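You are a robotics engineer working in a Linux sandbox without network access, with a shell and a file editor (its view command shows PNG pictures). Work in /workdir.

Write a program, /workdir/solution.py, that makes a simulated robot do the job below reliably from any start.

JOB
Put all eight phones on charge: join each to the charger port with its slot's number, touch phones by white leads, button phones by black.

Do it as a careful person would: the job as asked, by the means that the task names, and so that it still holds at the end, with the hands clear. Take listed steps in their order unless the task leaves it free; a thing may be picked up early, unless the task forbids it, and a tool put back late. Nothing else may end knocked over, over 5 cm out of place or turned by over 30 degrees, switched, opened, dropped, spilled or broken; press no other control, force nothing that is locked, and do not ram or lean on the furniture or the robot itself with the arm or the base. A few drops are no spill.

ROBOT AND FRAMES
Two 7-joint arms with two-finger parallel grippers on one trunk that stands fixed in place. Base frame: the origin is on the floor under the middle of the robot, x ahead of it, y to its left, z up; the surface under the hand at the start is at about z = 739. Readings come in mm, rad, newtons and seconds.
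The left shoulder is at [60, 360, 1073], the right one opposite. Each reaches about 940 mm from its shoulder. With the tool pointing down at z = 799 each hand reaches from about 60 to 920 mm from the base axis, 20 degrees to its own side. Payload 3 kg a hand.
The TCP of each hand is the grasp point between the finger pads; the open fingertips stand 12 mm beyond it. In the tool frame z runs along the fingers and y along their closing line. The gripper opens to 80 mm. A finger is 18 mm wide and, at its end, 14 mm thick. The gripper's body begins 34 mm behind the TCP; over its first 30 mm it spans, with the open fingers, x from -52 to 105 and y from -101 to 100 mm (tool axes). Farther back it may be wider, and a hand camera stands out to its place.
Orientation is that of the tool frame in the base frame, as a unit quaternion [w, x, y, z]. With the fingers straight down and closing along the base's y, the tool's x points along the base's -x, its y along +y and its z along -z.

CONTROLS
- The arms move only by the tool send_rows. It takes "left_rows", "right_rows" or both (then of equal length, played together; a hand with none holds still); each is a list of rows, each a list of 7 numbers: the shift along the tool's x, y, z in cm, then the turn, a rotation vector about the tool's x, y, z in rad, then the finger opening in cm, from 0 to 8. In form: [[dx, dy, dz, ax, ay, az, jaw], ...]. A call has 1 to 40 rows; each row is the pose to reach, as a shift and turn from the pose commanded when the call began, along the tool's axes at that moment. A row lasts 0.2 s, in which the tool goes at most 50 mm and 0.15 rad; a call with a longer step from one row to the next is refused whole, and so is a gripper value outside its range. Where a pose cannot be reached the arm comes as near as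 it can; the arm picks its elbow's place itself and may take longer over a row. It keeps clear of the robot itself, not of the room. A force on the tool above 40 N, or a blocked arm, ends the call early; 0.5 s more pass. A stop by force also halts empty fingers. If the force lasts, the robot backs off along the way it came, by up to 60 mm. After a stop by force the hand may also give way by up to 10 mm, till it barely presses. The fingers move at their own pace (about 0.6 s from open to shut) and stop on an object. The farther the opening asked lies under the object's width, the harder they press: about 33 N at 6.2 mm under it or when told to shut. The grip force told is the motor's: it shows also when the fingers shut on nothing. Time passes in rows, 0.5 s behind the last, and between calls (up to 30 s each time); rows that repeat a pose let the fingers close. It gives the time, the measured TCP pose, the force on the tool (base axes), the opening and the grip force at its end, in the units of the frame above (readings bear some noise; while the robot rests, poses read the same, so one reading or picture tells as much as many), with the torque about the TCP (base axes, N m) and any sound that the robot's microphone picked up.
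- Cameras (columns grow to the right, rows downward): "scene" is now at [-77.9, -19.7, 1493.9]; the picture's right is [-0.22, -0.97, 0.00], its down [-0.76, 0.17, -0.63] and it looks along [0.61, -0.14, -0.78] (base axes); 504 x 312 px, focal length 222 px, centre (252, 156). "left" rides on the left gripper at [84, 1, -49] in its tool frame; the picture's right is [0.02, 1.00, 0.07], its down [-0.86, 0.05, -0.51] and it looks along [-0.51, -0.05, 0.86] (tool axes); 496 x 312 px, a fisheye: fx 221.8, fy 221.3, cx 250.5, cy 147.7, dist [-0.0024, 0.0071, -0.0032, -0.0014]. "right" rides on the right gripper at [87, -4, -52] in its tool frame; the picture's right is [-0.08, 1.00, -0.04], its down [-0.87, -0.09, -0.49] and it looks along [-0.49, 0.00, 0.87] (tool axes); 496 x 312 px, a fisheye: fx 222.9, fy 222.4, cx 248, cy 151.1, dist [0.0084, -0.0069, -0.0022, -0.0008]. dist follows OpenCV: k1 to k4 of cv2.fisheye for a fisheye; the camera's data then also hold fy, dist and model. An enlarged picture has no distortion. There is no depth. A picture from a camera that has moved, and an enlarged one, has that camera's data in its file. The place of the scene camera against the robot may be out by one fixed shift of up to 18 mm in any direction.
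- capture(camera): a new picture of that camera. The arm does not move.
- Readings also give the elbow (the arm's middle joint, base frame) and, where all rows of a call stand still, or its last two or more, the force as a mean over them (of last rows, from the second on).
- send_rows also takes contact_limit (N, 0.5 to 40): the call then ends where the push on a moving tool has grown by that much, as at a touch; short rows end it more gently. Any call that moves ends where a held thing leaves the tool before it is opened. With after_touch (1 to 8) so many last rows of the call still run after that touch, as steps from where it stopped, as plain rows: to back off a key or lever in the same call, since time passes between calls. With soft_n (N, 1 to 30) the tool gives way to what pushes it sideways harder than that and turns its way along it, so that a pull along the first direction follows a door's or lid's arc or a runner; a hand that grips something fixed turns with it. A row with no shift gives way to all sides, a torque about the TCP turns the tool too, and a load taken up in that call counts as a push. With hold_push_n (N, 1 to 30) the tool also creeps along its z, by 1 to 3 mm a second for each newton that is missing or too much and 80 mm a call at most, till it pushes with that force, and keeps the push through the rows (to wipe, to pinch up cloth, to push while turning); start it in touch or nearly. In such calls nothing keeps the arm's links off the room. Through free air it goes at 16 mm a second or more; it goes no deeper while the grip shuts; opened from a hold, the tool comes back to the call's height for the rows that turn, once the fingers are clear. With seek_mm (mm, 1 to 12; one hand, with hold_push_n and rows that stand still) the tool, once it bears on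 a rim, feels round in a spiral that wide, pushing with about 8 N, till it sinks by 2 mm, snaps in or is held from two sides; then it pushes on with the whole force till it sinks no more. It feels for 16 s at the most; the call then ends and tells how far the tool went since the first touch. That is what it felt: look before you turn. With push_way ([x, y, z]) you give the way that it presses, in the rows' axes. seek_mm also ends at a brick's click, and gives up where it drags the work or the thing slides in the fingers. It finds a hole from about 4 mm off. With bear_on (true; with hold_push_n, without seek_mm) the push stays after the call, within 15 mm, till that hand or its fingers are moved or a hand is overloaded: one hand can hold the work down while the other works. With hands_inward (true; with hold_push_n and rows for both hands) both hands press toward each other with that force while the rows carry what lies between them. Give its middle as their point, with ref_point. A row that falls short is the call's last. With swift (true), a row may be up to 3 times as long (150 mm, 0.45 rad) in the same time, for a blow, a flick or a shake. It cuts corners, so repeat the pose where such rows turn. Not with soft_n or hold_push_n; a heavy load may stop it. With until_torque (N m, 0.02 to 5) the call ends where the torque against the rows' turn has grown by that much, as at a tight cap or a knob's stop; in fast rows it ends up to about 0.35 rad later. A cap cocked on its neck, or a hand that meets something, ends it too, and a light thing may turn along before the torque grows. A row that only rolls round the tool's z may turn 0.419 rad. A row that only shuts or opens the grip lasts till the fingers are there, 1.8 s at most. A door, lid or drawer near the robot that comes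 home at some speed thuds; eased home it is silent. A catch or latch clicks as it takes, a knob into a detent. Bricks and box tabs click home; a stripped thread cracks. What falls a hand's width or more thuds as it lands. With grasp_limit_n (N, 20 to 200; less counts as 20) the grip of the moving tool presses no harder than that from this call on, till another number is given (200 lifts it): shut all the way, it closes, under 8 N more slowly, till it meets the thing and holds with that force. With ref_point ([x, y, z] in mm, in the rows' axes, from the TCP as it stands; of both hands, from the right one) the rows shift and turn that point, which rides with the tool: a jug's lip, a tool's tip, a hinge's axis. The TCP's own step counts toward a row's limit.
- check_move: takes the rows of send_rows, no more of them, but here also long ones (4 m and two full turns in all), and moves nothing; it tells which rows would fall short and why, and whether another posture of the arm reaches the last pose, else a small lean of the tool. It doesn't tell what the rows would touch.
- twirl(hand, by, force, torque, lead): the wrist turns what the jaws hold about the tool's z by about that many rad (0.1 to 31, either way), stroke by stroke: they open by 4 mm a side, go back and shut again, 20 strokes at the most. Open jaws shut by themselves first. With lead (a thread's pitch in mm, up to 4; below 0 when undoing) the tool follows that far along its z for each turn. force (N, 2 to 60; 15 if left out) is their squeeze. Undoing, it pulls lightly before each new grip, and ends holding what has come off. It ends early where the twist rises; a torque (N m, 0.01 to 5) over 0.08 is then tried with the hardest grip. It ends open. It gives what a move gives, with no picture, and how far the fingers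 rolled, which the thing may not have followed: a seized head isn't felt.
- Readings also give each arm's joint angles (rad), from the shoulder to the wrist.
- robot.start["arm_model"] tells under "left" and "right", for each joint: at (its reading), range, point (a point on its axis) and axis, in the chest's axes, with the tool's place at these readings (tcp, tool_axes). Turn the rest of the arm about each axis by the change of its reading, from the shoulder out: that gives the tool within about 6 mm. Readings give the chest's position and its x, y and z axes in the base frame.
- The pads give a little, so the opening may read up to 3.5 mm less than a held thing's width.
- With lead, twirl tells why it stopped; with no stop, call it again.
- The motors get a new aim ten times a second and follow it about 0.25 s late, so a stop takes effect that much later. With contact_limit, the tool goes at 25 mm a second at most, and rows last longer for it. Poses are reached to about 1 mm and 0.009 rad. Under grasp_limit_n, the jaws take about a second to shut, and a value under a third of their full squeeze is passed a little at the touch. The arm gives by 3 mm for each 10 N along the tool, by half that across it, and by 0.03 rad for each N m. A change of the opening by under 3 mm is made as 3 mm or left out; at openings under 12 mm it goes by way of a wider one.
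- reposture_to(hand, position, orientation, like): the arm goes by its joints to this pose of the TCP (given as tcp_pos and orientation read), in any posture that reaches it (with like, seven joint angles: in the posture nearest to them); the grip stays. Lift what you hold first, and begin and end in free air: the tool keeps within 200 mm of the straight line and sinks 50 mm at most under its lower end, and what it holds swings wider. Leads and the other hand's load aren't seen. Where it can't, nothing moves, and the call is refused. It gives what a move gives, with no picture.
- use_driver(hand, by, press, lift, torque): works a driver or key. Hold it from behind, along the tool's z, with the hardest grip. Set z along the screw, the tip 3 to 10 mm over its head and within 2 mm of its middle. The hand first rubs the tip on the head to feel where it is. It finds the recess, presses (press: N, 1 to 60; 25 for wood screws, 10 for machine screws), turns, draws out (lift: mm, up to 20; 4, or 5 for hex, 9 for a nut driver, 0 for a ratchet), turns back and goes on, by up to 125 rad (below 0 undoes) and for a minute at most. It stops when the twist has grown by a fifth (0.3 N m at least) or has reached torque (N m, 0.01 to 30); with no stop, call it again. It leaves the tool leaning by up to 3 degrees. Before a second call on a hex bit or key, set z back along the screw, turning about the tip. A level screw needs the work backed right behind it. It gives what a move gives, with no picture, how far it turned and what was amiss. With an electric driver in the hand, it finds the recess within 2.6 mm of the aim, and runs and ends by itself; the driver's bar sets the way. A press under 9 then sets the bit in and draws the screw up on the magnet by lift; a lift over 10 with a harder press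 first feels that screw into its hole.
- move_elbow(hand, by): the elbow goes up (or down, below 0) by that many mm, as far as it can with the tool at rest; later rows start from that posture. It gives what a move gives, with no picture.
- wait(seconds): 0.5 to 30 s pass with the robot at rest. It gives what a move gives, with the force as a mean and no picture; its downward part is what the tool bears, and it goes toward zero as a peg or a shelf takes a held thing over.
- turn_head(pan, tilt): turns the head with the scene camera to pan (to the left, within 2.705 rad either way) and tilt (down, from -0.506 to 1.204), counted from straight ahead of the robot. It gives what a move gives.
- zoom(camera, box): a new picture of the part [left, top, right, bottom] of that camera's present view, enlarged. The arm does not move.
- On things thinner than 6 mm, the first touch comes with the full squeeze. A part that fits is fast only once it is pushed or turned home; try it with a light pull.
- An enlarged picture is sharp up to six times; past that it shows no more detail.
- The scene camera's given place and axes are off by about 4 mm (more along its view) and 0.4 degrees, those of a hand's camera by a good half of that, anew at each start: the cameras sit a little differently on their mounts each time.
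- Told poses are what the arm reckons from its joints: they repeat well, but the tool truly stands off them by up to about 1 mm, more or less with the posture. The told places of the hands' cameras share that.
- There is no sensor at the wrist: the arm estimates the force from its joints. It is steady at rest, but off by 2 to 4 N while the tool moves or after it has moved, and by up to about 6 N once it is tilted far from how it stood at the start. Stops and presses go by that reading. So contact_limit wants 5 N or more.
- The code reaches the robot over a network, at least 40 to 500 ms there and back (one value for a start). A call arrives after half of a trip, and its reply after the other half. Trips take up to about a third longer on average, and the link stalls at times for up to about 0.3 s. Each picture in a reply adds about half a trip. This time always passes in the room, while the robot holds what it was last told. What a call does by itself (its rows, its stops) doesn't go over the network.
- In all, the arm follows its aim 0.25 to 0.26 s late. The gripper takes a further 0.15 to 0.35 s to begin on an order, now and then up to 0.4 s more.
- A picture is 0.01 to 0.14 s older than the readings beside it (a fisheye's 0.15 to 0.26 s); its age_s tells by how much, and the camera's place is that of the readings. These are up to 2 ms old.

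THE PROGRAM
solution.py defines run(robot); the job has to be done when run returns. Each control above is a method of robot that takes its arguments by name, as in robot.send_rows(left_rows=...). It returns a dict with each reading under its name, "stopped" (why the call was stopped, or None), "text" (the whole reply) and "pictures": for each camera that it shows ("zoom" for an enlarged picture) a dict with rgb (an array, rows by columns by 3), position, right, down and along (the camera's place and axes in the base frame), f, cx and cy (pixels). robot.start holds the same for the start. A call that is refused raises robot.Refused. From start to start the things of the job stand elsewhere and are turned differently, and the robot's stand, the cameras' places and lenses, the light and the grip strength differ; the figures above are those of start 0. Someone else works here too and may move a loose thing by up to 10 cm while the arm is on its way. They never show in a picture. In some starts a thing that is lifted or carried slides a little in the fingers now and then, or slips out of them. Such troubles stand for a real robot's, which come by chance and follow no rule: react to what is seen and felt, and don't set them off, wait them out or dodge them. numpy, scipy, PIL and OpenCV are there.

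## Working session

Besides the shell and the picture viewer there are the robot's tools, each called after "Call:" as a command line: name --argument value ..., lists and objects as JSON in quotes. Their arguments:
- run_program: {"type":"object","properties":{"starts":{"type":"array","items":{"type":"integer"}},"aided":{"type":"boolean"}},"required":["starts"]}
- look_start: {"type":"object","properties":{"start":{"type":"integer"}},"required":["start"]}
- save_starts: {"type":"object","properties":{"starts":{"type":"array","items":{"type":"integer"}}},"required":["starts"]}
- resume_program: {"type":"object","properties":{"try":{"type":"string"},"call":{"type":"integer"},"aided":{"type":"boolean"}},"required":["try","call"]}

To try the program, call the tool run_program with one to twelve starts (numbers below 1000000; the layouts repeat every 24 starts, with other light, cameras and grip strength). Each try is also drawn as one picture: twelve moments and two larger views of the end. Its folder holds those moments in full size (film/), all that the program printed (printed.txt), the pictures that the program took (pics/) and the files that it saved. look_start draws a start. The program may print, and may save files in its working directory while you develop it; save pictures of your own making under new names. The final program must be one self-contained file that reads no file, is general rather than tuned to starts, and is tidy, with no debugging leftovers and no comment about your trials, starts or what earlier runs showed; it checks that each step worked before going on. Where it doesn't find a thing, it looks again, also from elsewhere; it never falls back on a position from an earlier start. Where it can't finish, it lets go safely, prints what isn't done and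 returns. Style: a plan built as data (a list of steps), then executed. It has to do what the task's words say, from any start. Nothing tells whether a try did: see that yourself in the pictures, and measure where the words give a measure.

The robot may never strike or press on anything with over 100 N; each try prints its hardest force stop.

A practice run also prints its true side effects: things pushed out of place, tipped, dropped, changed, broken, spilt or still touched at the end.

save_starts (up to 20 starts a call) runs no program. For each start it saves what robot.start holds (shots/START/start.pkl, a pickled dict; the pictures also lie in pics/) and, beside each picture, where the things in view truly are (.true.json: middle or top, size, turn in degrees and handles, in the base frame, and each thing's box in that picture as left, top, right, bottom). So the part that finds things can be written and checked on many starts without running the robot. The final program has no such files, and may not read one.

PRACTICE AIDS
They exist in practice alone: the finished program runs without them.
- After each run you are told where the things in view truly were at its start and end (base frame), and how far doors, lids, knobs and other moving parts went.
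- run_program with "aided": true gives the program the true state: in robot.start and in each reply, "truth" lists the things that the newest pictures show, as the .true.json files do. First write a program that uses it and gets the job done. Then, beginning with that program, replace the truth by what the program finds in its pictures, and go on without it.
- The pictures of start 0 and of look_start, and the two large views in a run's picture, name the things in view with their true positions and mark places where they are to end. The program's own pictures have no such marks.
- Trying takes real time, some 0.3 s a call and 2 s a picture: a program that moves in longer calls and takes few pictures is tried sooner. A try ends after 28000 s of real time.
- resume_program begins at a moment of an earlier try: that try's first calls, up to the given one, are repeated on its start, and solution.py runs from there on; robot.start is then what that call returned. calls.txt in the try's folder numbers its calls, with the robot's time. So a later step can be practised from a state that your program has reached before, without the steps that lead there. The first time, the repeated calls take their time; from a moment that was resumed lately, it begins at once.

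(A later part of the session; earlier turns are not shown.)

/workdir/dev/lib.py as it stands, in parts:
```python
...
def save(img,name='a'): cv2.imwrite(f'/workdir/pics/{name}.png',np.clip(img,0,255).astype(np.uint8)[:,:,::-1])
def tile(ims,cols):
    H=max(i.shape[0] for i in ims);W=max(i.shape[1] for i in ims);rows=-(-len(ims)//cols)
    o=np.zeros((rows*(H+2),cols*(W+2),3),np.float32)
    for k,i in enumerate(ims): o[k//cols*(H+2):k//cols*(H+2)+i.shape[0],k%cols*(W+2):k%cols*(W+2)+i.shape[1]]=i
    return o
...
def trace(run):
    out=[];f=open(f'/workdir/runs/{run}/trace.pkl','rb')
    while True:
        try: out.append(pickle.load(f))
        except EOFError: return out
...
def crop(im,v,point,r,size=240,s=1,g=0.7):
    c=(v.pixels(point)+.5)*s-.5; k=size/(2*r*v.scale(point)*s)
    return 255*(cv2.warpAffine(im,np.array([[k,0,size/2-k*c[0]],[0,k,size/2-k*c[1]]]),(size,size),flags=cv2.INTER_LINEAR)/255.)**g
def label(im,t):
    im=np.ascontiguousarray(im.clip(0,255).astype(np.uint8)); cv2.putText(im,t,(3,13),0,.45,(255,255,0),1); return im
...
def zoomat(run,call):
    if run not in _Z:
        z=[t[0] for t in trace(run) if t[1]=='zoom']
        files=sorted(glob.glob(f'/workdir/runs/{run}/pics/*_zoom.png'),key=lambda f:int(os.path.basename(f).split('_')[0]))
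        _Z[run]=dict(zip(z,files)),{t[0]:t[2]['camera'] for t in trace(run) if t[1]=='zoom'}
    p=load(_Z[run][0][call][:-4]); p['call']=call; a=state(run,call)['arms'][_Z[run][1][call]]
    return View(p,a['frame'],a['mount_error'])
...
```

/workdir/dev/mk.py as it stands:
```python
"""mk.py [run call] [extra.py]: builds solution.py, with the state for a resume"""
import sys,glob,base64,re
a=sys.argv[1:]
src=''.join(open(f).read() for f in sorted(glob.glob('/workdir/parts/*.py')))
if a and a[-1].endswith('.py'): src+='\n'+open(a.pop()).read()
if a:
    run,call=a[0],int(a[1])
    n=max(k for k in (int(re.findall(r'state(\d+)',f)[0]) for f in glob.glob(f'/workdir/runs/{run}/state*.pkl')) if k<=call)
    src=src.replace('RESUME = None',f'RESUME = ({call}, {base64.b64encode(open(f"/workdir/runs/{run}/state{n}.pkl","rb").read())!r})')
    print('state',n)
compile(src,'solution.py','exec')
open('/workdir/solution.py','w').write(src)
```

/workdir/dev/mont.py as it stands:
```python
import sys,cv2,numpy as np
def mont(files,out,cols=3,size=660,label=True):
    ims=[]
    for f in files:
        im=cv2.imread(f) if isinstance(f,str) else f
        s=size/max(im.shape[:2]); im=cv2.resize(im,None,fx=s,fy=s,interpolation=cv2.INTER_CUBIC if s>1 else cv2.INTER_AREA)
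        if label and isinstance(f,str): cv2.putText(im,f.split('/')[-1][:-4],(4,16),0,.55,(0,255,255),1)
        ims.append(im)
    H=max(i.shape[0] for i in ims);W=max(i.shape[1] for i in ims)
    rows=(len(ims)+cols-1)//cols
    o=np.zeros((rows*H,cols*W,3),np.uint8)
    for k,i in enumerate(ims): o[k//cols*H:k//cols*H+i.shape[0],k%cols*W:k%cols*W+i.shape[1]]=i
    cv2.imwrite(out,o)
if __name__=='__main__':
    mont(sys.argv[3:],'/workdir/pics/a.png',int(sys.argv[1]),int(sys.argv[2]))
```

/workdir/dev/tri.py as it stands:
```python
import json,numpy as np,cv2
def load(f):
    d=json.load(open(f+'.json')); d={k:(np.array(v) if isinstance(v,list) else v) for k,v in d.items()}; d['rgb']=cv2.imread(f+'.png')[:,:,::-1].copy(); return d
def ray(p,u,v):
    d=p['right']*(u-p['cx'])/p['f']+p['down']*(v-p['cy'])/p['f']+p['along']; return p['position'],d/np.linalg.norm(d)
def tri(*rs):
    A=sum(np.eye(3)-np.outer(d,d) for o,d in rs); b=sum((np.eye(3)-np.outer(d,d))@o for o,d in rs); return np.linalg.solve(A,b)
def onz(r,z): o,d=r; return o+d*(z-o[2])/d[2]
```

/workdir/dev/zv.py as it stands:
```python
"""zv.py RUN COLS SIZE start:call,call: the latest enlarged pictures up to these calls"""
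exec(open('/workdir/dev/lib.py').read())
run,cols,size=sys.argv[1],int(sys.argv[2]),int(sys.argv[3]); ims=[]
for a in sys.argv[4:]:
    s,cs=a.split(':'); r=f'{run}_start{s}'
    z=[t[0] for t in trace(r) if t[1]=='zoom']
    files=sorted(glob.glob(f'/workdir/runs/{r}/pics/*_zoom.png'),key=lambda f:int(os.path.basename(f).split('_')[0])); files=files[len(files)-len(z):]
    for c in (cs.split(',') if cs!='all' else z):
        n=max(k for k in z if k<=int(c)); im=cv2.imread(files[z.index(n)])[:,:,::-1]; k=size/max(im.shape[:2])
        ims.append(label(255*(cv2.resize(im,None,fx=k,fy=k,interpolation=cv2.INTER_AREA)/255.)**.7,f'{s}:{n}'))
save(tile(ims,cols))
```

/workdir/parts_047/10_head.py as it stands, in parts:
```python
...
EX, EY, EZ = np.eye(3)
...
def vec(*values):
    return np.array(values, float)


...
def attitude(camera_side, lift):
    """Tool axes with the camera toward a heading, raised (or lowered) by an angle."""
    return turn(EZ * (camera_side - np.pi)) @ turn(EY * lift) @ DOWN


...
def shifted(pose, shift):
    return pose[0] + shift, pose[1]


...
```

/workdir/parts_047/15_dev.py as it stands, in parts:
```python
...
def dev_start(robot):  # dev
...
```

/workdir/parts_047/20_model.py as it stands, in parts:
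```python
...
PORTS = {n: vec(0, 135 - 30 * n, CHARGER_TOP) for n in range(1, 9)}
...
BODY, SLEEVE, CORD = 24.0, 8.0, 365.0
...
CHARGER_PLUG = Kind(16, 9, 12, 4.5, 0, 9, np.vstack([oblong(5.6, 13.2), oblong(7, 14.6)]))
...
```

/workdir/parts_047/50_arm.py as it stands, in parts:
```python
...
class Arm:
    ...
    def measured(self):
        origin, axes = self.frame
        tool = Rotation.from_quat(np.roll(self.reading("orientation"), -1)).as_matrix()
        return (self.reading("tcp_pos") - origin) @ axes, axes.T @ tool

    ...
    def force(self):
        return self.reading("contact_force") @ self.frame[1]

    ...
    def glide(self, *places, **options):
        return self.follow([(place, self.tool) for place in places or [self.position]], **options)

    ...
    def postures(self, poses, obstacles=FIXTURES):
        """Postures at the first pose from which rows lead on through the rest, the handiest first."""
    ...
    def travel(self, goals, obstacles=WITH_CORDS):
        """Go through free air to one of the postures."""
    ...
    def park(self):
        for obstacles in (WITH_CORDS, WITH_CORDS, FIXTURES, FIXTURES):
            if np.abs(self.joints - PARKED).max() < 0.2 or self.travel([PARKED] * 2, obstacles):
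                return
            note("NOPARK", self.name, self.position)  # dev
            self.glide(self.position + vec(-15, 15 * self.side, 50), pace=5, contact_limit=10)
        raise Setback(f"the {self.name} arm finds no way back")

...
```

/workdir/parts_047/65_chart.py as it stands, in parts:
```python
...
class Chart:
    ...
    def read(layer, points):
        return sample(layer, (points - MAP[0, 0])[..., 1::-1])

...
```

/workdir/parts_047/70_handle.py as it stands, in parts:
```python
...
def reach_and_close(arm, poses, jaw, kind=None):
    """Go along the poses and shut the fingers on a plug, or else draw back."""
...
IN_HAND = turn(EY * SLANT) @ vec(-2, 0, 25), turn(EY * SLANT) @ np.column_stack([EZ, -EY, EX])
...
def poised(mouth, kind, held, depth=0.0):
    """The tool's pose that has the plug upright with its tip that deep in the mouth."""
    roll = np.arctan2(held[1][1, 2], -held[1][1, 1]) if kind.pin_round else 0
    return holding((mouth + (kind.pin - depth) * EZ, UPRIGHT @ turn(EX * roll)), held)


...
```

```bash
cd /workdir && cat > dev/x_pull.py <<'E'
def run(robot):
    robot, job, first = dev_start(robot)
    L, R = job.arms
    n = min(job.in_port); port = PORTS[n]
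    origin, axes = R.frame
    def true_z():
        t = robot.zoom(camera="right", box=[150, 100, 350, 300]).get("truth") or []
        t = t if isinstance(t, list) else t.get("things", [])
        best = None
        for th in t:
            if "charger plug" in str(th.get("name")):
                p = (np.array(th["middle"]) - origin) @ axes
                if np.linalg.norm((p - port)[:2]) < 10: best = p[2]
        return best
    seat = poised(port, CHARGER_PLUG, IN_HAND, 9)
    opening = [shifted(seat, s) for s in ((-50, 0, 120), (-30, 0, 10), (-30, 0, 3), (0, 0, 0))]
    L.park()
    print("port", n, R.travel(R.postures(opening)))
    reach_and_close(R, opening, 22, CHARGER_PLUG)
    def say(tag): print(tag, f"{R.measured()[0][2] - seat[0][2]:.1f} F {R.force[2]:.0f} z {true_z() or -1:.1f}", R.heard, end=" | "); R.heard = ""
    say("start")
    for goal in (4, 11):
        for _ in range(24):
            R.glide(R.position + 1.0 * EZ, pace=0.5); say("u")
            if R.measured()[0][2] - seat[0][2] > goal: break
        print()
        for _ in range(24):
            R.glide(R.position - (1.0 if goal == 4 else 1.5) * EZ, pace=0.5); say("d")
            if R.force[2] > 27: break
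        print()
        R.glide(vec(*R.position[:2], R.measured()[0][2]))
E
python dev/mk.py 035_start66 597 dev/x_pull.py; head -c 600 shots/0/pics/*scene*.true.json 2>/dev/null || ls shots | head
```

```text
state 597
{"time_s": 0.0, "things": [{"name": "charging lead", "centre": [549.0, 139.0, 741.0], "corners": [[539.0, 214.0, 741.0], [525.0, 51.0, 744.0], [567.0, 49.0, 743.0], [569.0, 213.0, 741.0]], "top_z": 744.0, "box": [164, 155, 204, 169]}, {"name": "charger plug", "centre": [525.0, 31.0, 744.0], "size": [16.0, 9.0, 41.0], "yaw": 178.0, "tilt": 90, "foot_top_z": [739.0, 748.0], "box": [204, 160, 214, 164]}, {"name": "phone plug", "centre": [567.0, 31.0, 743.0], "size": [12.0, 8.0, 38.0], "yaw": 178.0, "tilt": 90, "foot_top_z": [739.0, 747.0]}, {"name": "charging lead", "centre": [744.0, 25.0, 741.0]
```

```bash
cd /workdir && sed -i 's/th\["middle"\]/th["centre"]/' dev/x_pull.py && python dev/mk.py 035_start66 597 dev/x_pull.py
```

```text
state 597
```

Call:
resume_program --try "035_start66" --call 597 --aided true

```text
start 66: the program crashed; ended at 891 s after 6 calls; force stops 0; side effects: none; picture: runs/048_start66/film.png
truly, at the start (base frame, mm): charging lead middle [626.0, 145.0, 742.0]; charger plug middle [586.0, 41.0, 745.0], turned 170.0 degrees; phone plug middle [628.0, 35.0, 744.0], turned 170.0 degrees; charging lead middle [780.0, 42.0, 742.0]; charging lead middle [551.0, -495.0, 743.0]; charger plug middle [559.0, -379.0, 745.0], turned -13.0 degrees; phone plug middle [600.0, -403.0, 744.0], turned -8.0 degrees; charging lead middle [716.0, -438.0, 742.0]; charging lead middle [462.0, 158.0, 743.0]; charger plug middle [412.0, 59.0, 745.0], turned 164.0 degrees; phone plug middle [451.0, 45.0, 745.0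], turned 164.0 degrees; charging lead middle [470.0, 60.0, 743.0]; charger plug middle [425.0, -42.0, 745.0], turned -164.0 degrees; phone plug middle [466.0, -33.0, 745.0], turned -164.0 degrees; charging lead middle [343.0, -453.0, 742.0]; charger plug middle [372.0, -346.0, 745.0], turned -26.0 degrees
truly, at the end (base frame, mm): charging lead middle [626.0, 145.0, 742.0]; charger plug middle [586.0, 41.0, 745.0], turned 170.0 degrees; phone plug middle [628.0, 35.0, 744.0], turned 170.0 degrees; charging lead middle [780.0, 42.0, 742.0]; charging lead middle [551.0, -495.0, 743.0]; charger plug middle [559.0, -379.0, 745.0], turned -13.0 degrees; phone plug middle [600.0, -403.0, 744.0], turned -8.0 degrees; charging lead middle [716.0, -438.0, 742.0]; charging lead middle [523.0, -308.0, 851.0]; charger plug middle [523.0, -283.0, 782.0], turned -94.0 degrees; phone plug middle [610.0, -316.0, 877.0], turned 84.0 degrees; charging lead middle [583.0, -230.0, 840.0]; charger plug middle [527.0, -253.0, 783.0], turned -94.0 degrees; phone plug middle [620.0, -229.0, 876.0], turned 85.0 degrees; charging lead middle [560.0, -169.0, 828.0]; charger plug middle [528.0, -223.0, 782.0], turned -95.0 degrees
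port 6 True
Traceback (most recent call last):
  File "solution.py", line 2173, in run
    reach_and_close(R, opening, 22, CHARGER_PLUG)
    ~~~~~~~~~~~~~~~^^^^^^^^^^^^^^^^^^^^^^^^^^^^^^
  File "solution.py", line 1305, in reach_and_close
    raise Setback("the fingers met something on their way to the plug")
<run_path>.Setback: the fingers met something on their way to the plug
```

```bash
cd /workdir && ls runs | tail -3 && python - <<'E'
s=open('dev/x_pull.py').read()
s=s.replace('''    seat = poised(port, CHARGER_PLUG, IN_HAND, 9)
    opening = [shifted(seat, s) for s in ((-50, 0, 120), (-30, 0, 10), (-30, 0, 3), (0, 0, 0))]
''','''    seat = port + vec(-3, 0, BODY + 15.5), attitude(np.pi, 0)
    opening = [shifted(seat, s) for s in ((-50, 0, 120), (-26, 0, 20), (-26, 0, 0), (0, 0, 0))]
''').replace("reach_and_close(R, opening, 22, CHARGER_PLUG)","reach_and_close(R, opening, 15)")
open('dev/x_pull.py','w').write(s)
E
python dev/mk.py 035_start66 597 dev/x_pull.py
```

```text
047_start94
047_start95
048_start66
state 597
```

Call:
resume_program --try "035_start66" --call 597 --aided true

```text
start 66: the program ran to its end; ended at 962 s after 112 calls; force stops 0; side effects: ch lead6 a is still touched; ch lead4 is still touched; ch lead6 is still touched; picture: runs/049_start66/film.png
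truly, at the start (base frame, mm): charging lead middle [626.0, 145.0, 742.0]; charger plug middle [586.0, 41.0, 745.0], turned 170.0 degrees; phone plug middle [628.0, 35.0, 744.0], turned 170.0 degrees; charging lead middle [780.0, 42.0, 742.0]; charging lead middle [551.0, -495.0, 743.0]; charger plug middle [559.0, -379.0, 745.0], turned -13.0 degrees; phone plug middle [600.0, -403.0, 744.0], turned -8.0 degrees; charging lead middle [716.0, -438.0, 742.0]; charging lead middle [462.0, 158.0, 743.0]; charger plug middle [412.0, 59.0, 745.0], turned 164.0 degrees; phone plug middle [451.0, 45.0, 745.0], turned 164.0 degrees; charging lead middle [470.0, 60.0, 743.0]; charger plug middle [425.0, -42.0, 745.0], turned -164.0 degrees; phone plug middle [466.0, -33.0, 745.0], turned -164.0 degrees; charging lead middle [343.0, -453.0, 742.0]; charger plug middle [372.0, -346.0, 745.0], turned -26.0 degrees
truly, at the end (base frame, mm): charging lead middle [626.0, 145.0, 742.0]; charger plug middle [586.0, 41.0, 745.0], turned 170.0 degrees; phone plug middle [628.0, 35.0, 744.0], turned 170.0 degrees; charging lead middle [780.0, 42.0, 742.0]; phone plug middle [801.0, -66.0, 744.0], turned -180.0 degrees; charging lead middle [551.0, -495.0, 743.0]; charger plug middle [559.0, -379.0, 745.0], turned -13.0 degrees; phone plug middle [600.0, -403.0, 744.0], turned -8.0 degrees; charging lead middle [716.0, -438.0, 742.0]; charging lead middle [526.0, -307.0, 850.0]; charger plug middle [524.0, -283.0, 782.0], turned -94.0 degrees; charging lead middle [582.0, -230.0, 840.0]; charger plug middle [526.0, -253.0, 782.0], turned -94.0 degrees; charging lead middle [545.0, -172.0, 841.0]; charger plug middle [529.0, -222.0, 782.0], turned -94.0 degrees; charging lead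 middle [516.0, -501.0, 745.0]
port 6 True
start 0.4 F 1 z -1.0 snap | u 0.4 F -3 z -1.0  | u 0.4 F -3 z -1.0  | u 0.5 F -6 z -1.0  | u 0.6 F -9 z -1.0  | u 0.6 F -13 z -1.0  | u 0.7 F -16 z -1.0  | u 3.1 F -12 z -1.0  | u 6.1 F -8 z -1.0  | 
d 6.1 F -4 z -1.0  | d 6.1 F -0 z -1.0  | d 6.1 F 3 z -1.0  | d 6.1 F 5 z -1.0  | d 5.9 F 8 z -1.0  | d 5.9 F 10 z -1.0  | d 5.0 F 11 z -1.0  | d 4.9 F 13 z -1.0  | d 5.0 F 15 z -1.0  | d 5.0 F 15 z -1.0  | d 4.9 F 17 z -1.0  | d 2.3 F 15 z -1.0  | d 0.7 F 16 z -1.0  | d 0.6 F 16 z -1.0  | d 0.6 F 19 z -1.0  | d 0.6 F 21 z -1.0  | d 0.5 F 25 z -1.0  | d 0.6 F 27 z -1.0  | 
u 0.6 F -2 z -1.0  | u 0.7 F -5 z -1.0  | u 0.7 F -9 z -1.0  | u 0.7 F -12 z -1.0  | u 0.8 F -16 z -1.0  | u 2.5 F -14 z -1.0  | u 5.6 F -7 z -1.0  | u 5.6 F -9 z -1.0  | u 9.5 F 2 z -1.0 pop | u 10.4 F 1 z -1.0  | u 11.2 F 0 z -1.0  | 
d 10.1 F 1 z -1.0  | d 9.3 F 1 z -1.0  | d 8.5 F 4 z -1.0  | d 7.4 F 6 z -1.0  | d 7.0 F 9 z -1.0  | d 6.2 F 10 z -1.0  | d 5.1 F 12 z -1.0  | d 5.1 F 14 z -1.0  | d 4.0 F 14 z -1.0  | d 1.0 F 10 z -1.0 snap | d 1.0 F 16 z -1.0  | d 0.9 F 18 z -1.0  | d 0.8 F 21 z -1.0  | d 0.7 F 27 z -1.0  | d 0.8 F 30 z -1.0  |
```

```bash
cd /workdir && cat dev/lib.py; cat parts/40_view.py; cat parts/60_station.py
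```

```text
import glob,sys,json,os,time,pickle
for _f in sorted(glob.glob('/workdir/parts/*.py')): exec(compile(open(_f).read(),_f,'exec'))
sys.path.insert(0,'/workdir/dev')
from tri import load
from mont import mont
np.set_printoptions(precision=2,suppress=True,linewidth=170)
def save(img,name='a'): cv2.imwrite(f'/workdir/pics/{name}.png',np.clip(img,0,255).astype(np.uint8)[:,:,::-1])
def tile(ims,cols):
    H=max(i.shape[0] for i in ims);W=max(i.shape[1] for i in ims);rows=-(-len(ims)//cols)
    o=np.zeros((rows*(H+2),cols*(W+2),3),np.float32)
    for k,i in enumerate(ims): o[k//cols*(H+2):k//cols*(H+2)+i.shape[0],k%cols*(W+2):k%cols*(W+2)+i.shape[1]]=i
    return o
def picof(run,call):
    calls=[l.split() for l in open(f'{run}/calls.txt')]
    z=[int(c[0]) for c in calls if len(c)>3 and c[3]=='zoom']
    files=sorted(glob.glob(f'{run}/pics/*_zoom.png'),key=lambda f:int(os.path.basename(f).split('_')[0]))
    z=z[len(z)-len(files):]
    return load(files[z.index(call)][:-4])
def px(p,s=1): return (int(round((519-p[1])*s)),int(round((329-p[0])*s)))
def draw(chart,plugs=(),lines=(),layer=None):
    im=np.ascontiguousarray(np.clip((chart.image if layer is None else np.dstack([layer]*3))[::-1,::-1],0,255).astype(np.uint8))
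    for l in lines:
        for p in l: cv2.circle(im,px(p),1,(0,255,255),-1)
    for p in plugs:
        c=(255,0,0) if p.kind is CHARGER_PLUG else (0,255,0)
        cv2.line(im,px(p.at(-24)),px(p.at(0)),c,1);cv2.circle(im,px(p.at(p.kind.pin)),2,c,-1)
        cv2.putText(im,f'{p.likeness:.2f}',px(p.place+vec(12,20,0)),0,.4,c,1)
    return im
def charts(s,r='012'):
    run=f'runs/{r}_start{s}';d=pickle.load(open(run+'/frames.pkl','rb'))
    return {n:Chart([View(picof(run,k),d[n][0],d[n][1]) for k in d[n][2]]) for n in d}
KINDS={16:CHARGER_PLUG,12:PHONE_PLUGS['white'],10:PHONE_PLUGS['black'],9.5:PHONE_PLUGS['black'],12.4:PHONE_PLUGS['white']}
def asview(d):
    v=View.__new__(View); v.__dict__.update(d); v.blurred={}; v.keen=d.get("keen",False); return v
def overlay(v,edges,s=1,col=(0,255,0)):
    im=cv2.resize(np.ascontiguousarray(v.picture['rgb']),None,fx=s,fy=s,interpolation=cv2.INTER_CUBIC)
    for a,b in (v.pixels(edges)+.5)*s-.5: cv2.line(im,tuple(int(x*16) for x in a),tuple(int(x*16) for x in b),col,1,cv2.LINE_AA,4)
    return im
def fits(run):
    for f in sorted(glob.glob(run+'/fit*.pkl'),key=lambda f:int(f.split('fit')[-1][:-4])):
        d,w,pose=pickle.load(open(f,'rb'))[:3]; yield asview(d),KINDS[w],pose
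class Mock:
    class Refused(Exception): pass
    def __init__(s,n):
        s.start=pickle.load(open(f'/workdir/shots/{n}/start.pkl','rb')); s.state=dict(s.start); s.n=0
        s.link={h:Linkage(s.start['arm_model'][h],vec(*s.start['chest position']),BASE) for h in ('left','right')}
    def put(s,h,q):
        p,T=[a[0] for a in s.link[h].forward(np.array(q)[None])[:2]]
        s.state=dict(s.state,**{h+'_joint angles':list(q),h+'_tcp_pos':p,h+'_orientation':np.roll(Rotation.from_matrix(T).as_quat(),1)},stopped=None,text=''); s.n+=1; return s.state
    def reposture_to(s,hand,position,orientation,like): return s.put(hand,like)
    def send_rows(s,**k):
        h='left' if 'left_rows' in k else 'right'; q=np.array(s.state[h+'_joint angles'])[None]; p,T=[a[0] for a in s.link[h].forward(q)[:2]]; ok=True
        for r in np.array(k[h+'_rows']): q,g=s.link[h].inverse(q,p+T@r[:3]*10,T@turn(r[3:6]),5); ok&=g[0]
        r=s.put(h,q[0]); r['text']='' if ok else 'out of reach'; return r
def mock(n):
    r=Mock(n); L,R=Arm(r,'left'),Arm(r,'right'); L.other,R.other=R,L
    d=pickle.load(open(f'/workdir/runs/012_start{n}/frames.pkl','rb'))
    for a in (L,R): a.set_frame(d[a.name][0]); a.swing(PARKED)
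    return L,R
def trace(run):
    out=[];f=open(f'/workdir/runs/{run}/trace.pkl','rb')
    while True:
        try: out.append(pickle.load(f))
        except EOFError: return out
def state(run,call):
    import re
    n=max(k for k in (int(re.findall(r'state(\d+)',f)[0]) for f in glob.glob(f'/workdir/runs/{run}/state*.pkl')) if k<=call)
    return pickle.load(open(f'/workdir/runs/{run}/state{n}.pkl','rb'))
def mock_at(run,call):
    st=state(run,call); r=Mock.__new__(Mock); r.start=st['start']
    for p in r.start['pictures'].values(): p['rgb']=np.zeros(p['rgb'],np.uint8)
    r.n=0; r.link={h:Linkage(r.start['arm_model'][h],vec(*r.start['chest position']),BASE) for h in ('left','right')}
    r.state=[t[3] for t in trace(run) if t[0]<=call and 'left_tcp_pos' in t[3]][-1]
    job=Job(r); job.__dict__.update(st['job'])
    for a in job.arms: a.__dict__.update(st['arms'][a.name]); a.reply=r.state; a.set_frame(a.frame)
    return job
Mock.check_move=lambda s,**k: {'text':'all'}
KINDS[12.5]=PHONE_PLUGS['white']
def plug_over(v,kind,pose,s=1):
    e=plug_edges(kind,((v.place-pose[0])@pose[1])[None])[0]@pose[1].T+pose[0]; return overlay(v,e,s)
def oldfits(run):
    for f in sorted(glob.glob(f'/workdir/runs/{run}/fit*.pkl'),key=lambda f:int(f.split('fit')[-1][:-4])):
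        d,w,found,pose,lim=pickle.load(open(f,'rb')); yield asview(d),KINDS[w],found,pose,lim
import re
def pk(run,name,call):
    n=max(k for k in (int(re.findall(name+r'(\d+)',f)[0]) for f in glob.glob(f'/workdir/runs/{run}/{name}*.pkl')) if k<=call)
    return n,[asview(t) if isinstance(t,dict) else t for t in pickle.load(open(f'/workdir/runs/{run}/{name}{n}.pkl','rb'))]
def crop(im,v,point,r,size=240,s=1,g=0.7):
    c=(v.pixels(point)+.5)*s-.5; k=size/(2*r*v.scale(point)*s)
    return 255*(cv2.warpAffine(im,np.array([[k,0,size/2-k*c[0]],[0,k,size/2-k*c[1]]]),(size,size),flags=cv2.INTER_LINEAR)/255.)**g
def label(im,t):
    im=np.ascontiguousarray(im.clip(0,255).astype(np.uint8)); cv2.putText(im,t,(3,13),0,.45,(255,255,0),1); return im
def plug_over(v,kind,pose,s=1,whole=True):
    e=plug_edges(kind,((v.place-pose[0])@pose[1])[None],whole)[0]@pose[1].T+pose[0]; return overlay(v,e,s)
_Z={}
def zoomat(run,call):
    if run not in _Z:
        z=[t[0] for t in trace(run) if t[1]=='zoom']
        files=sorted(glob.glob(f'/workdir/runs/{run}/pics/*_zoom.png'),key=lambda f:int(os.path.basename(f).split('_')[0]))
        _Z[run]=dict(zip(z,files)),{t[0]:t[2]['camera'] for t in trace(run) if t[1]=='zoom'}
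    p=load(_Z[run][0][call][:-4]); p['call']=call; a=state(run,call)['arms'][_Z[run][1][call]]
    return View(p,a['frame'],a['mount_error'])
def chartat(run,call): return Chart([zoomat(run,c) for c in range(call-4,call+1)])
# ---------------------------------------------------------------- pictures

def sample(image, pixels):
    """The image's values between its pixels, for columns and rows (..., 2)."""
    flat = pixels.reshape(-1, 2).astype(np.float32)
    padded = np.resize(flat, (-(-len(flat) // 1024), 1024, 2))
    values = cv2.remap(image, padded, None, cv2.INTER_LINEAR, borderMode=cv2.BORDER_REPLICATE)
    return values.reshape(-1, *image.shape[2:])[:len(flat)].reshape(pixels.shape[:-1] + image.shape[2:])


class View:
    """An undistorted picture whose camera is placed in a given frame."""

    def __init__(self, picture, frame, mount_error=np.zeros(6)):
        origin, axes = frame
        told = np.column_stack([picture["right"], picture["down"], picture["along"]])
        self.picture = picture
        self.axes = axes.T @ told @ turn(mount_error[3:])
        self.place = (picture["position"] + told @ mount_error[:3] - origin) @ axes
        self.focal = picture["f"]
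        self.middle = vec(picture["cx"], picture["cy"]) - 0.5
        self.size = vec(*picture["rgb"].shape[1::-1])
        self.blurred = {}
        self.keen = False   # whether faint edges count nearly as much as strong ones

    def take_away(self, background):
        """Leave only what differs from an earlier view of the same box."""
        now, before = (np.sqrt(np.float32(view.picture["rgb"])) for view in (self, background))
        self.picture, self.blurred = {**self.picture, "rgb": (10 + now - before).clip(0) ** 2}, {}

    def pixels(self, points):
        seen = (points - self.place) @ self.axes
        return self.middle + self.focal * seen[..., :2] / np.maximum(seen[..., 2:], 1)

    def shows(self, points, border=1):
        pixels = self.pixels(points)
        return ((pixels >= border) & (pixels <= self.size - 1 - border)).all(-1)

    def scale(self, point):
        """Pixels to a mm at a point."""
        return self.focal / np.linalg.norm(point - self.place)

    def at_pixels(self, pixels, blur):
        if blur not in self.blurred:
            self.blurred[blur] = cv2.GaussianBlur(self.picture["rgb"].astype(np.float32), (0, 0), blur)
        return sample(self.blurred[blur], pixels)

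    def colours(self, points):
        return self.at_pixels(self.pixels(points), 0.7)

    def edge_fit(self, edges, width):
        """From 0 to 1: how plainly the colour changes within so many mm of each edge (n, m, 2, 3)."""
        blur = max(width, 0.2 * self.keen) * self.scale(edges.mean((0, 1, 2)))
        blur = 1.5 ** round(np.log(np.clip(blur, 1, 12)) / np.log(1.5))
        ends = self.pixels(edges)
        run = ends[..., 1:, :] - ends[..., :1, :]
        across = unit(run[..., ::-1] * (1, -1)) * blur
        along = ends[..., :1, :] + run * vec(0.125, 0.375, 0.625, 0.875)[:, None]
        sides = [np.sqrt(self.at_pixels(along + way * across, blur)) for way in (-1, 1)]
        step = np.linalg.norm((sides[0] - sides[1]).mean(-2), axis=-1)
        return step ** 2 / (step ** 2 + 0.25) if self.keen else step / (step + 1.5)

    def nearest_steps(self, edges):
        """For each edge: the pixel near its middle where the colour steps, and the way across, by its worth."""
        ends = self.pixels(edges)
        run = ends[:, 1] - ends[:, 0]
        across, offsets = unit(run[:, ::-1] * (1, -1)), span(5, 0.25)
        along = ends[:, :1] + run[:, None] * np.linspace(0.05, 0.95, 16)[:, None]
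        profiles = self.at_pixels(along[:, None] + offsets[:, None, None] * across[:, None, None], 0.7).mean(2)
        steps = np.linalg.norm(profiles[:, 8:] - profiles[:, :-8], axis=-1)
        peak = (steps - 0.6 * steps.max(1, keepdims=True)).clip(0) + 1e-9
        strength = np.ptp(steps, axis=1) * np.linalg.norm(run, axis=1).clip(0, 30) / 30
        worth = strength / np.hypot(strength, 20) * self.shows(edges.mean(1), 6)
        return ends.mean(1) + across * (peak @ offsets[4:-4] / peak.sum(1))[:, None], across * worth[:, None]


def fit_outline(views, outline, limits, reach, doubts=0.01):
    """The values within their limits whose outline lies best on the views' edges, and how well.

    outline maps a view and values (n, k) to edges (n, m, 2, 3); reach tells how many mm it may be off;
    doubts tell how much worse each value counts at its limit.
    """
    random = np.random.default_rng(0)
    tries = random.uniform(-1, 1, ((1200 if views[0].keen else 500) * len(limits), len(limits)))
    for width in np.geomspace(max(reach / 12, 0.3), 0.04, 4 * len(limits)):
        scores = np.mean([view.edge_fit(outline(view, tries * limits), width).mean(1) for view in views], 0)
        best = tries[np.argsort(np.sum(doubts * tries ** 2, 1) - scores)[:20]]
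        base, one, another = best[random.integers(20, size=(3, 250))]
        jitter = random.normal(0, width / reach, base.shape)
        tries = np.vstack([best, np.clip(base + 0.6 * (one - another) + jitter, -1, 1)])

    def misses(shares, steps):
        middles = [view.pixels(outline(view, shares[None] * limits)[0]).mean(1) for view in views]
        return np.concatenate([*(((middle - pixel) * across).sum(1)
                                 for middle, (pixel, across) in zip(middles, steps)), 0.5 * shares])

    shares = best[0]
    for _ in range(3):
        steps = [view.nearest_steps(outline(view, shares[None] * limits)[0]) for view in views]
        shares = least_squares(misses, shares, args=(steps,), bounds=(-1.5, 1.5), loss="cauchy", f_scale=0.5).x
    return shares * limits, scores.max()


def charger_pattern(step):
    """The charger's top from above: white, with dark ports and numbers, on a darker bench."""
    x, y = np.moveaxis(grid(span(42, step), span(150, step)), -1, 0)
    off_port = np.where(np.abs(y) < 120, np.abs(y % 30 - 15), 99)
    pattern = np.where((np.abs(x + 3) < 27) & (np.abs(y) < 127), 1.0, 0.25)
    pattern[(np.abs(x) < 3) & (off_port < 6.5)] = 0.1
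    pattern[(np.abs(x + 18) < 9) & (off_port < 4.5)] = 0.4
    return cv2.GaussianBlur(pattern.astype(np.float32), (0, 0), 0.8)


def match_charger(view, around, reach, yaws, rises, step):
    """Likeness, and the bench frame within the view's frame, of the best match."""
    pattern = charger_pattern(step)
    plane = grid(span(reach[0] + 42, step), span(reach[1] + 150, step), [CHARGER_TOP])[:, :, 0]
    best = (-1.0, None)
    for yaw in yaws:
        axes = turn(EZ * yaw)
        for rise in rises:
            points = plane @ axes.T + around + rise * EZ
            whiteness = view.colours(points).min(-1)
            likeness = cv2.matchTemplate(whiteness, pattern, cv2.TM_CCOEFF_NORMED)
            i, j = np.unravel_index(likeness.argmax(), likeness.shape)
            top = points[i + pattern.shape[0] // 2, j + pattern.shape[1] // 2]
            if likeness[i, j] > best[0] and view.shows(top):
                best = (float(likeness[i, j]), (top - CHARGER_TOP * EZ, axes))
    return best


# ---------------------------------------------------------------- finding the station

def find_station(robot, arms):
    """Find the charger with the head's camera, turning the head if need be."""
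    pan, tilt = robot.start["head pan, tilt"]
    size = vec(*robot.start["pictures"]["scene"]["rgb"].shape[1::-1])
    box = np.r_[size // 4, 3 * size // 4].astype(int).tolist()
    for aside, lower in ((0, 0), (0.4, 0), (-0.4, 0), (0, 0.25), (0, -0.25), (0.8, 0), (-0.8, 0)):
        if aside or lower:
            robot.turn_head(pan=pan + aside, tilt=min(tilt + lower, 1.2))
        view = View(robot.zoom(camera="scene", box=box)["pictures"]["zoom"], BASE)
        likeness, frame = match_charger(view, vec(500, -50, BENCH_HEIGHT), (220, 450),
                                        np.radians(span(24, 3)), [0], 3)
        if likeness > 0.65:
            for arm in arms:
                arm.set_frame(frame)
            return
    raise Setback("the charger is nowhere to be seen")


def find_rim(view, place, rim, limits):
    """Where the mouth of a port or socket shows near its place, and how plainly."""
    shift, score = fit_outline([view], lambda view, shifts: place + rim + shifts[:, None, None], limits, limits.max())
    return place + shift, score


def sight_station(arm):
    """Pictures of the ports and sockets with the hand turned several ways."""
    stands = [(vec(20, 0, 290), attitude(np.pi, 0.2)), (vec(60, 0, 260), attitude(np.pi, 0)),
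              (vec(110, 0, 270), attitude(arm.side * 1.9, 0.3)),
              (vec(110, 0, 270), attitude(-arm.side * 1.9, 0.3)),
              (vec(30, 0, 250), attitude(np.pi, -0.6))]
    sights = [(CHARGER_TOP * EZ, 130), (vec(128, 88, 144), 85), (vec(128, -88, 144), 85)]
    likeness, pictures = 0.0, []
    arm.other.park()
    for stand in stands:
        if not any(arm.travel(arm.postures([shifted(stand, aside * arm.side * EY)]), FIXTURES)
                   for aside in (0, 50, 100, 150)):
            continue
        if likeness < 0.65:
            likeness, frame = match_charger(arm.look(CHARGER_TOP * EZ, 190), 0 * EZ, (50, 50),
                                            np.radians(span(4, 0.5)), span(21, 3), 2)
            arm.set_frame(nested(arm.frame, frame) if likeness >= 0.65 else arm.frame)
        else:
            pictures += [arm.look(middle, radius).picture for middle, radius in sights
                         if unit(arm.camera_place - middle)[2] > 0.55]
    return pictures


def fit_station(arms, pictures, reach):
    """Fit the bench frame and the seats of the hands' cameras to the ports and sockets.

    Returns the places of the sockets and the usual miss.
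    """
    first_frame, sightings = arms[-1].frame, []
    for hand, arm in enumerate(arms):
        for picture in pictures[hand]:
            view = View(picture, arm.frame, arm.mount_error)
            for index, (place, rim) in enumerate(LANDMARKS):
                if view.shows(place, 25) and unit(view.place - place)[2] > 0.55:
                    found, score = find_rim(view, place, rim, vec(reach, reach, 0))
                    if score > 0.4:
                        sightings.append((hand, picture, index, view.pixels(found), view.scale(found)))
        if sum(sighting[0] == hand for sighting in sightings) < 12:
            raise Setback(f"the {arm.name} hand sees too little of the station")

    def misfit(values):
        frame = nested(first_frame, (values[:3], turn(EZ * values[3] / 300)))
        mount_errors = values[4:16].reshape(2, 6) / (1, 1, 1, 300, 300, 300)
        places = np.array([place for place, _ in LANDMARKS])
        places[8:] = places[8:] @ turn(EZ * values[16] / 300) + values[17:]
        misses = [(View(picture, frame, mount_errors[hand]).pixels(places[index]) - pixel) / scale
                  for hand, picture, index, pixel, scale in sightings]
        doubts = values[4:] * np.r_[([0.25] * 3 + [0.5] * 3) * 2, [0.8] * 4]
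        return np.r_[np.ravel(misses), doubts], frame, mount_errors, places

    best = least_squares(lambda values: misfit(values)[0], np.zeros(20), loss="soft_l1", f_scale=0.3)
    misses, frame, mount_errors, places = misfit(best.x)
    for arm, arm.mount_error in zip(arms, mount_errors):
        arm.set_frame(frame)
    note("calibrated", len(sightings), np.median(np.abs(misses)), (np.abs(misses) > 1.5).sum(), best.x, frame[0], rotvec_of(frame[1])[2])  # dev
    return dict(zip(SOCKETS, places[8:])), np.median(np.abs(misses))


def calibrate(arms):
    """Settle the bench frame with the hands' cameras; returns the places of the sockets."""
    pictures = [sight_station(arm) for arm in arms]
    fit_station(arms, pictures, 9)
    sockets, miss = fit_station(arms, pictures, 3)
    if miss > 0.7:
        raise Setback("the pictures of the station do not agree")
    return sockets
```

```bash
cd /workdir && python dev/zv.py 047 3 560 88:1139,1140,1167,1168,1169,1238
```

```text
(no output)
```

View /workdir/pics/a.png

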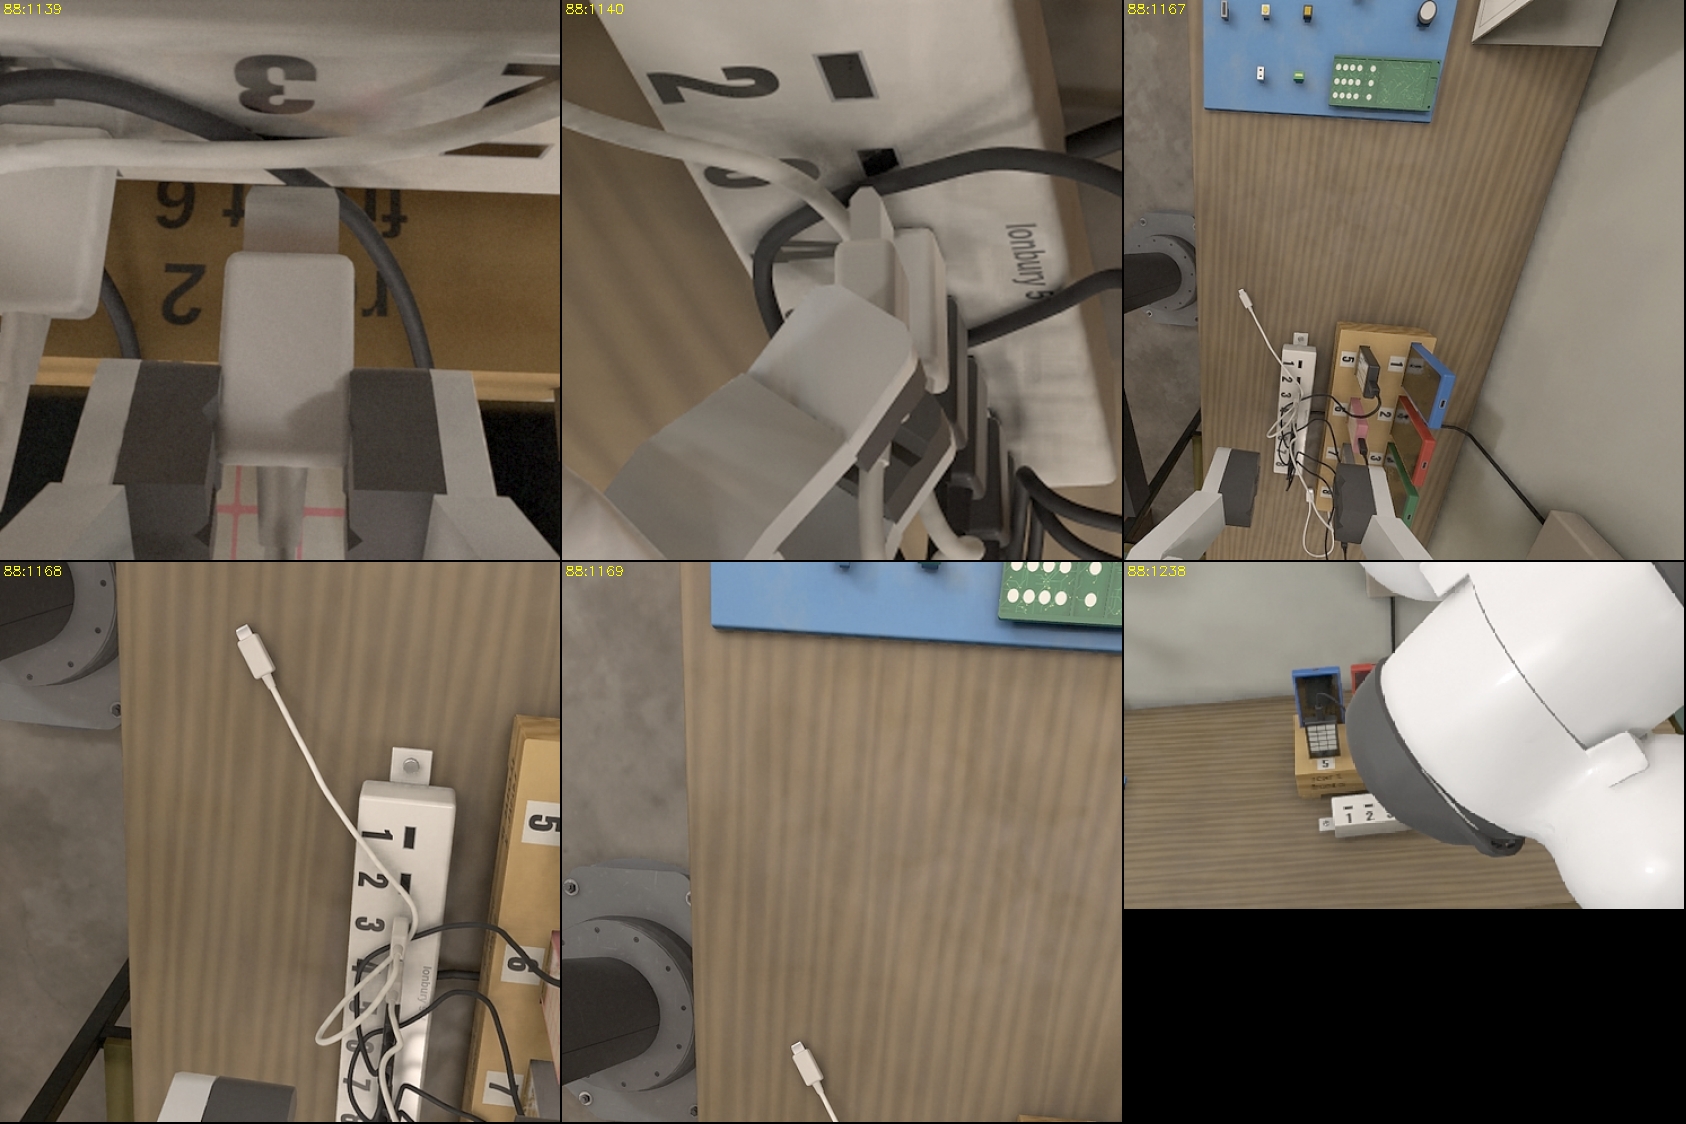

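```bash
cd /workdir && cat > dev/proud.py <<'E'
"""proud.py RUN own|side starts: the seated neighbour as seen while the next port is plugged"""
exec(open('/workdir/dev/lib.py').read())
def neighbours(r):
    log=open(f'/workdir/runs/{r}/log.txt').read().splitlines(); out={}; n=None; w=None
    tr={t[0]:t for t in trace(r)}
    for l in log:
        m=re.match(r'\[(\d+) \S+\] (\S+) ?(.*)',l)
        if not m: continue
        c=int(m[1])
        if m[2]=='STEP' and 'connect' in m[3]: n=int(m[3].split()[1])
        if m[2]=='watch': w=c
        if m[2]=='SEATED' and m[3].startswith('16') and n<8:
            z=[k for k in range(w,c) if k in tr and tr[k][1]=='zoom']
            out[n+1]=z[0],z[1]
    return out
if __name__=='__main__':
    ims=[]
    for s in sys.argv[3:]:
        r=f'{sys.argv[1]}_start{s}'; nb=neighbours(r)
        for n in range(8,1,-1):
            if n not in nb: ims.append(np.zeros((120,120,3))); continue
            v=zoomat(r,nb[n][sys.argv[2]=='own'])
            ims.append(label(crop(v.picture['rgb'],v,PORTS[n]+(0,4,4),11,120,g=1),f'{s}:{n}'))
    save(tile(ims,14))
E
python dev/proud.py 047 own 84 85 86 87 88 89 90 91 92 93 94 95 && cp pics/a.png pics/b.png && python dev/proud.py 047 side 84 85 86 87 88 89 90 91 92 93 94 95 && python -c "
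import cv2,numpy as np
cv2.imwrite('pics/a.png',np.vstack([cv2.imread('pics/b.png'),cv2.imread('pics/a.png')]))"
```

```text
(no output)
```

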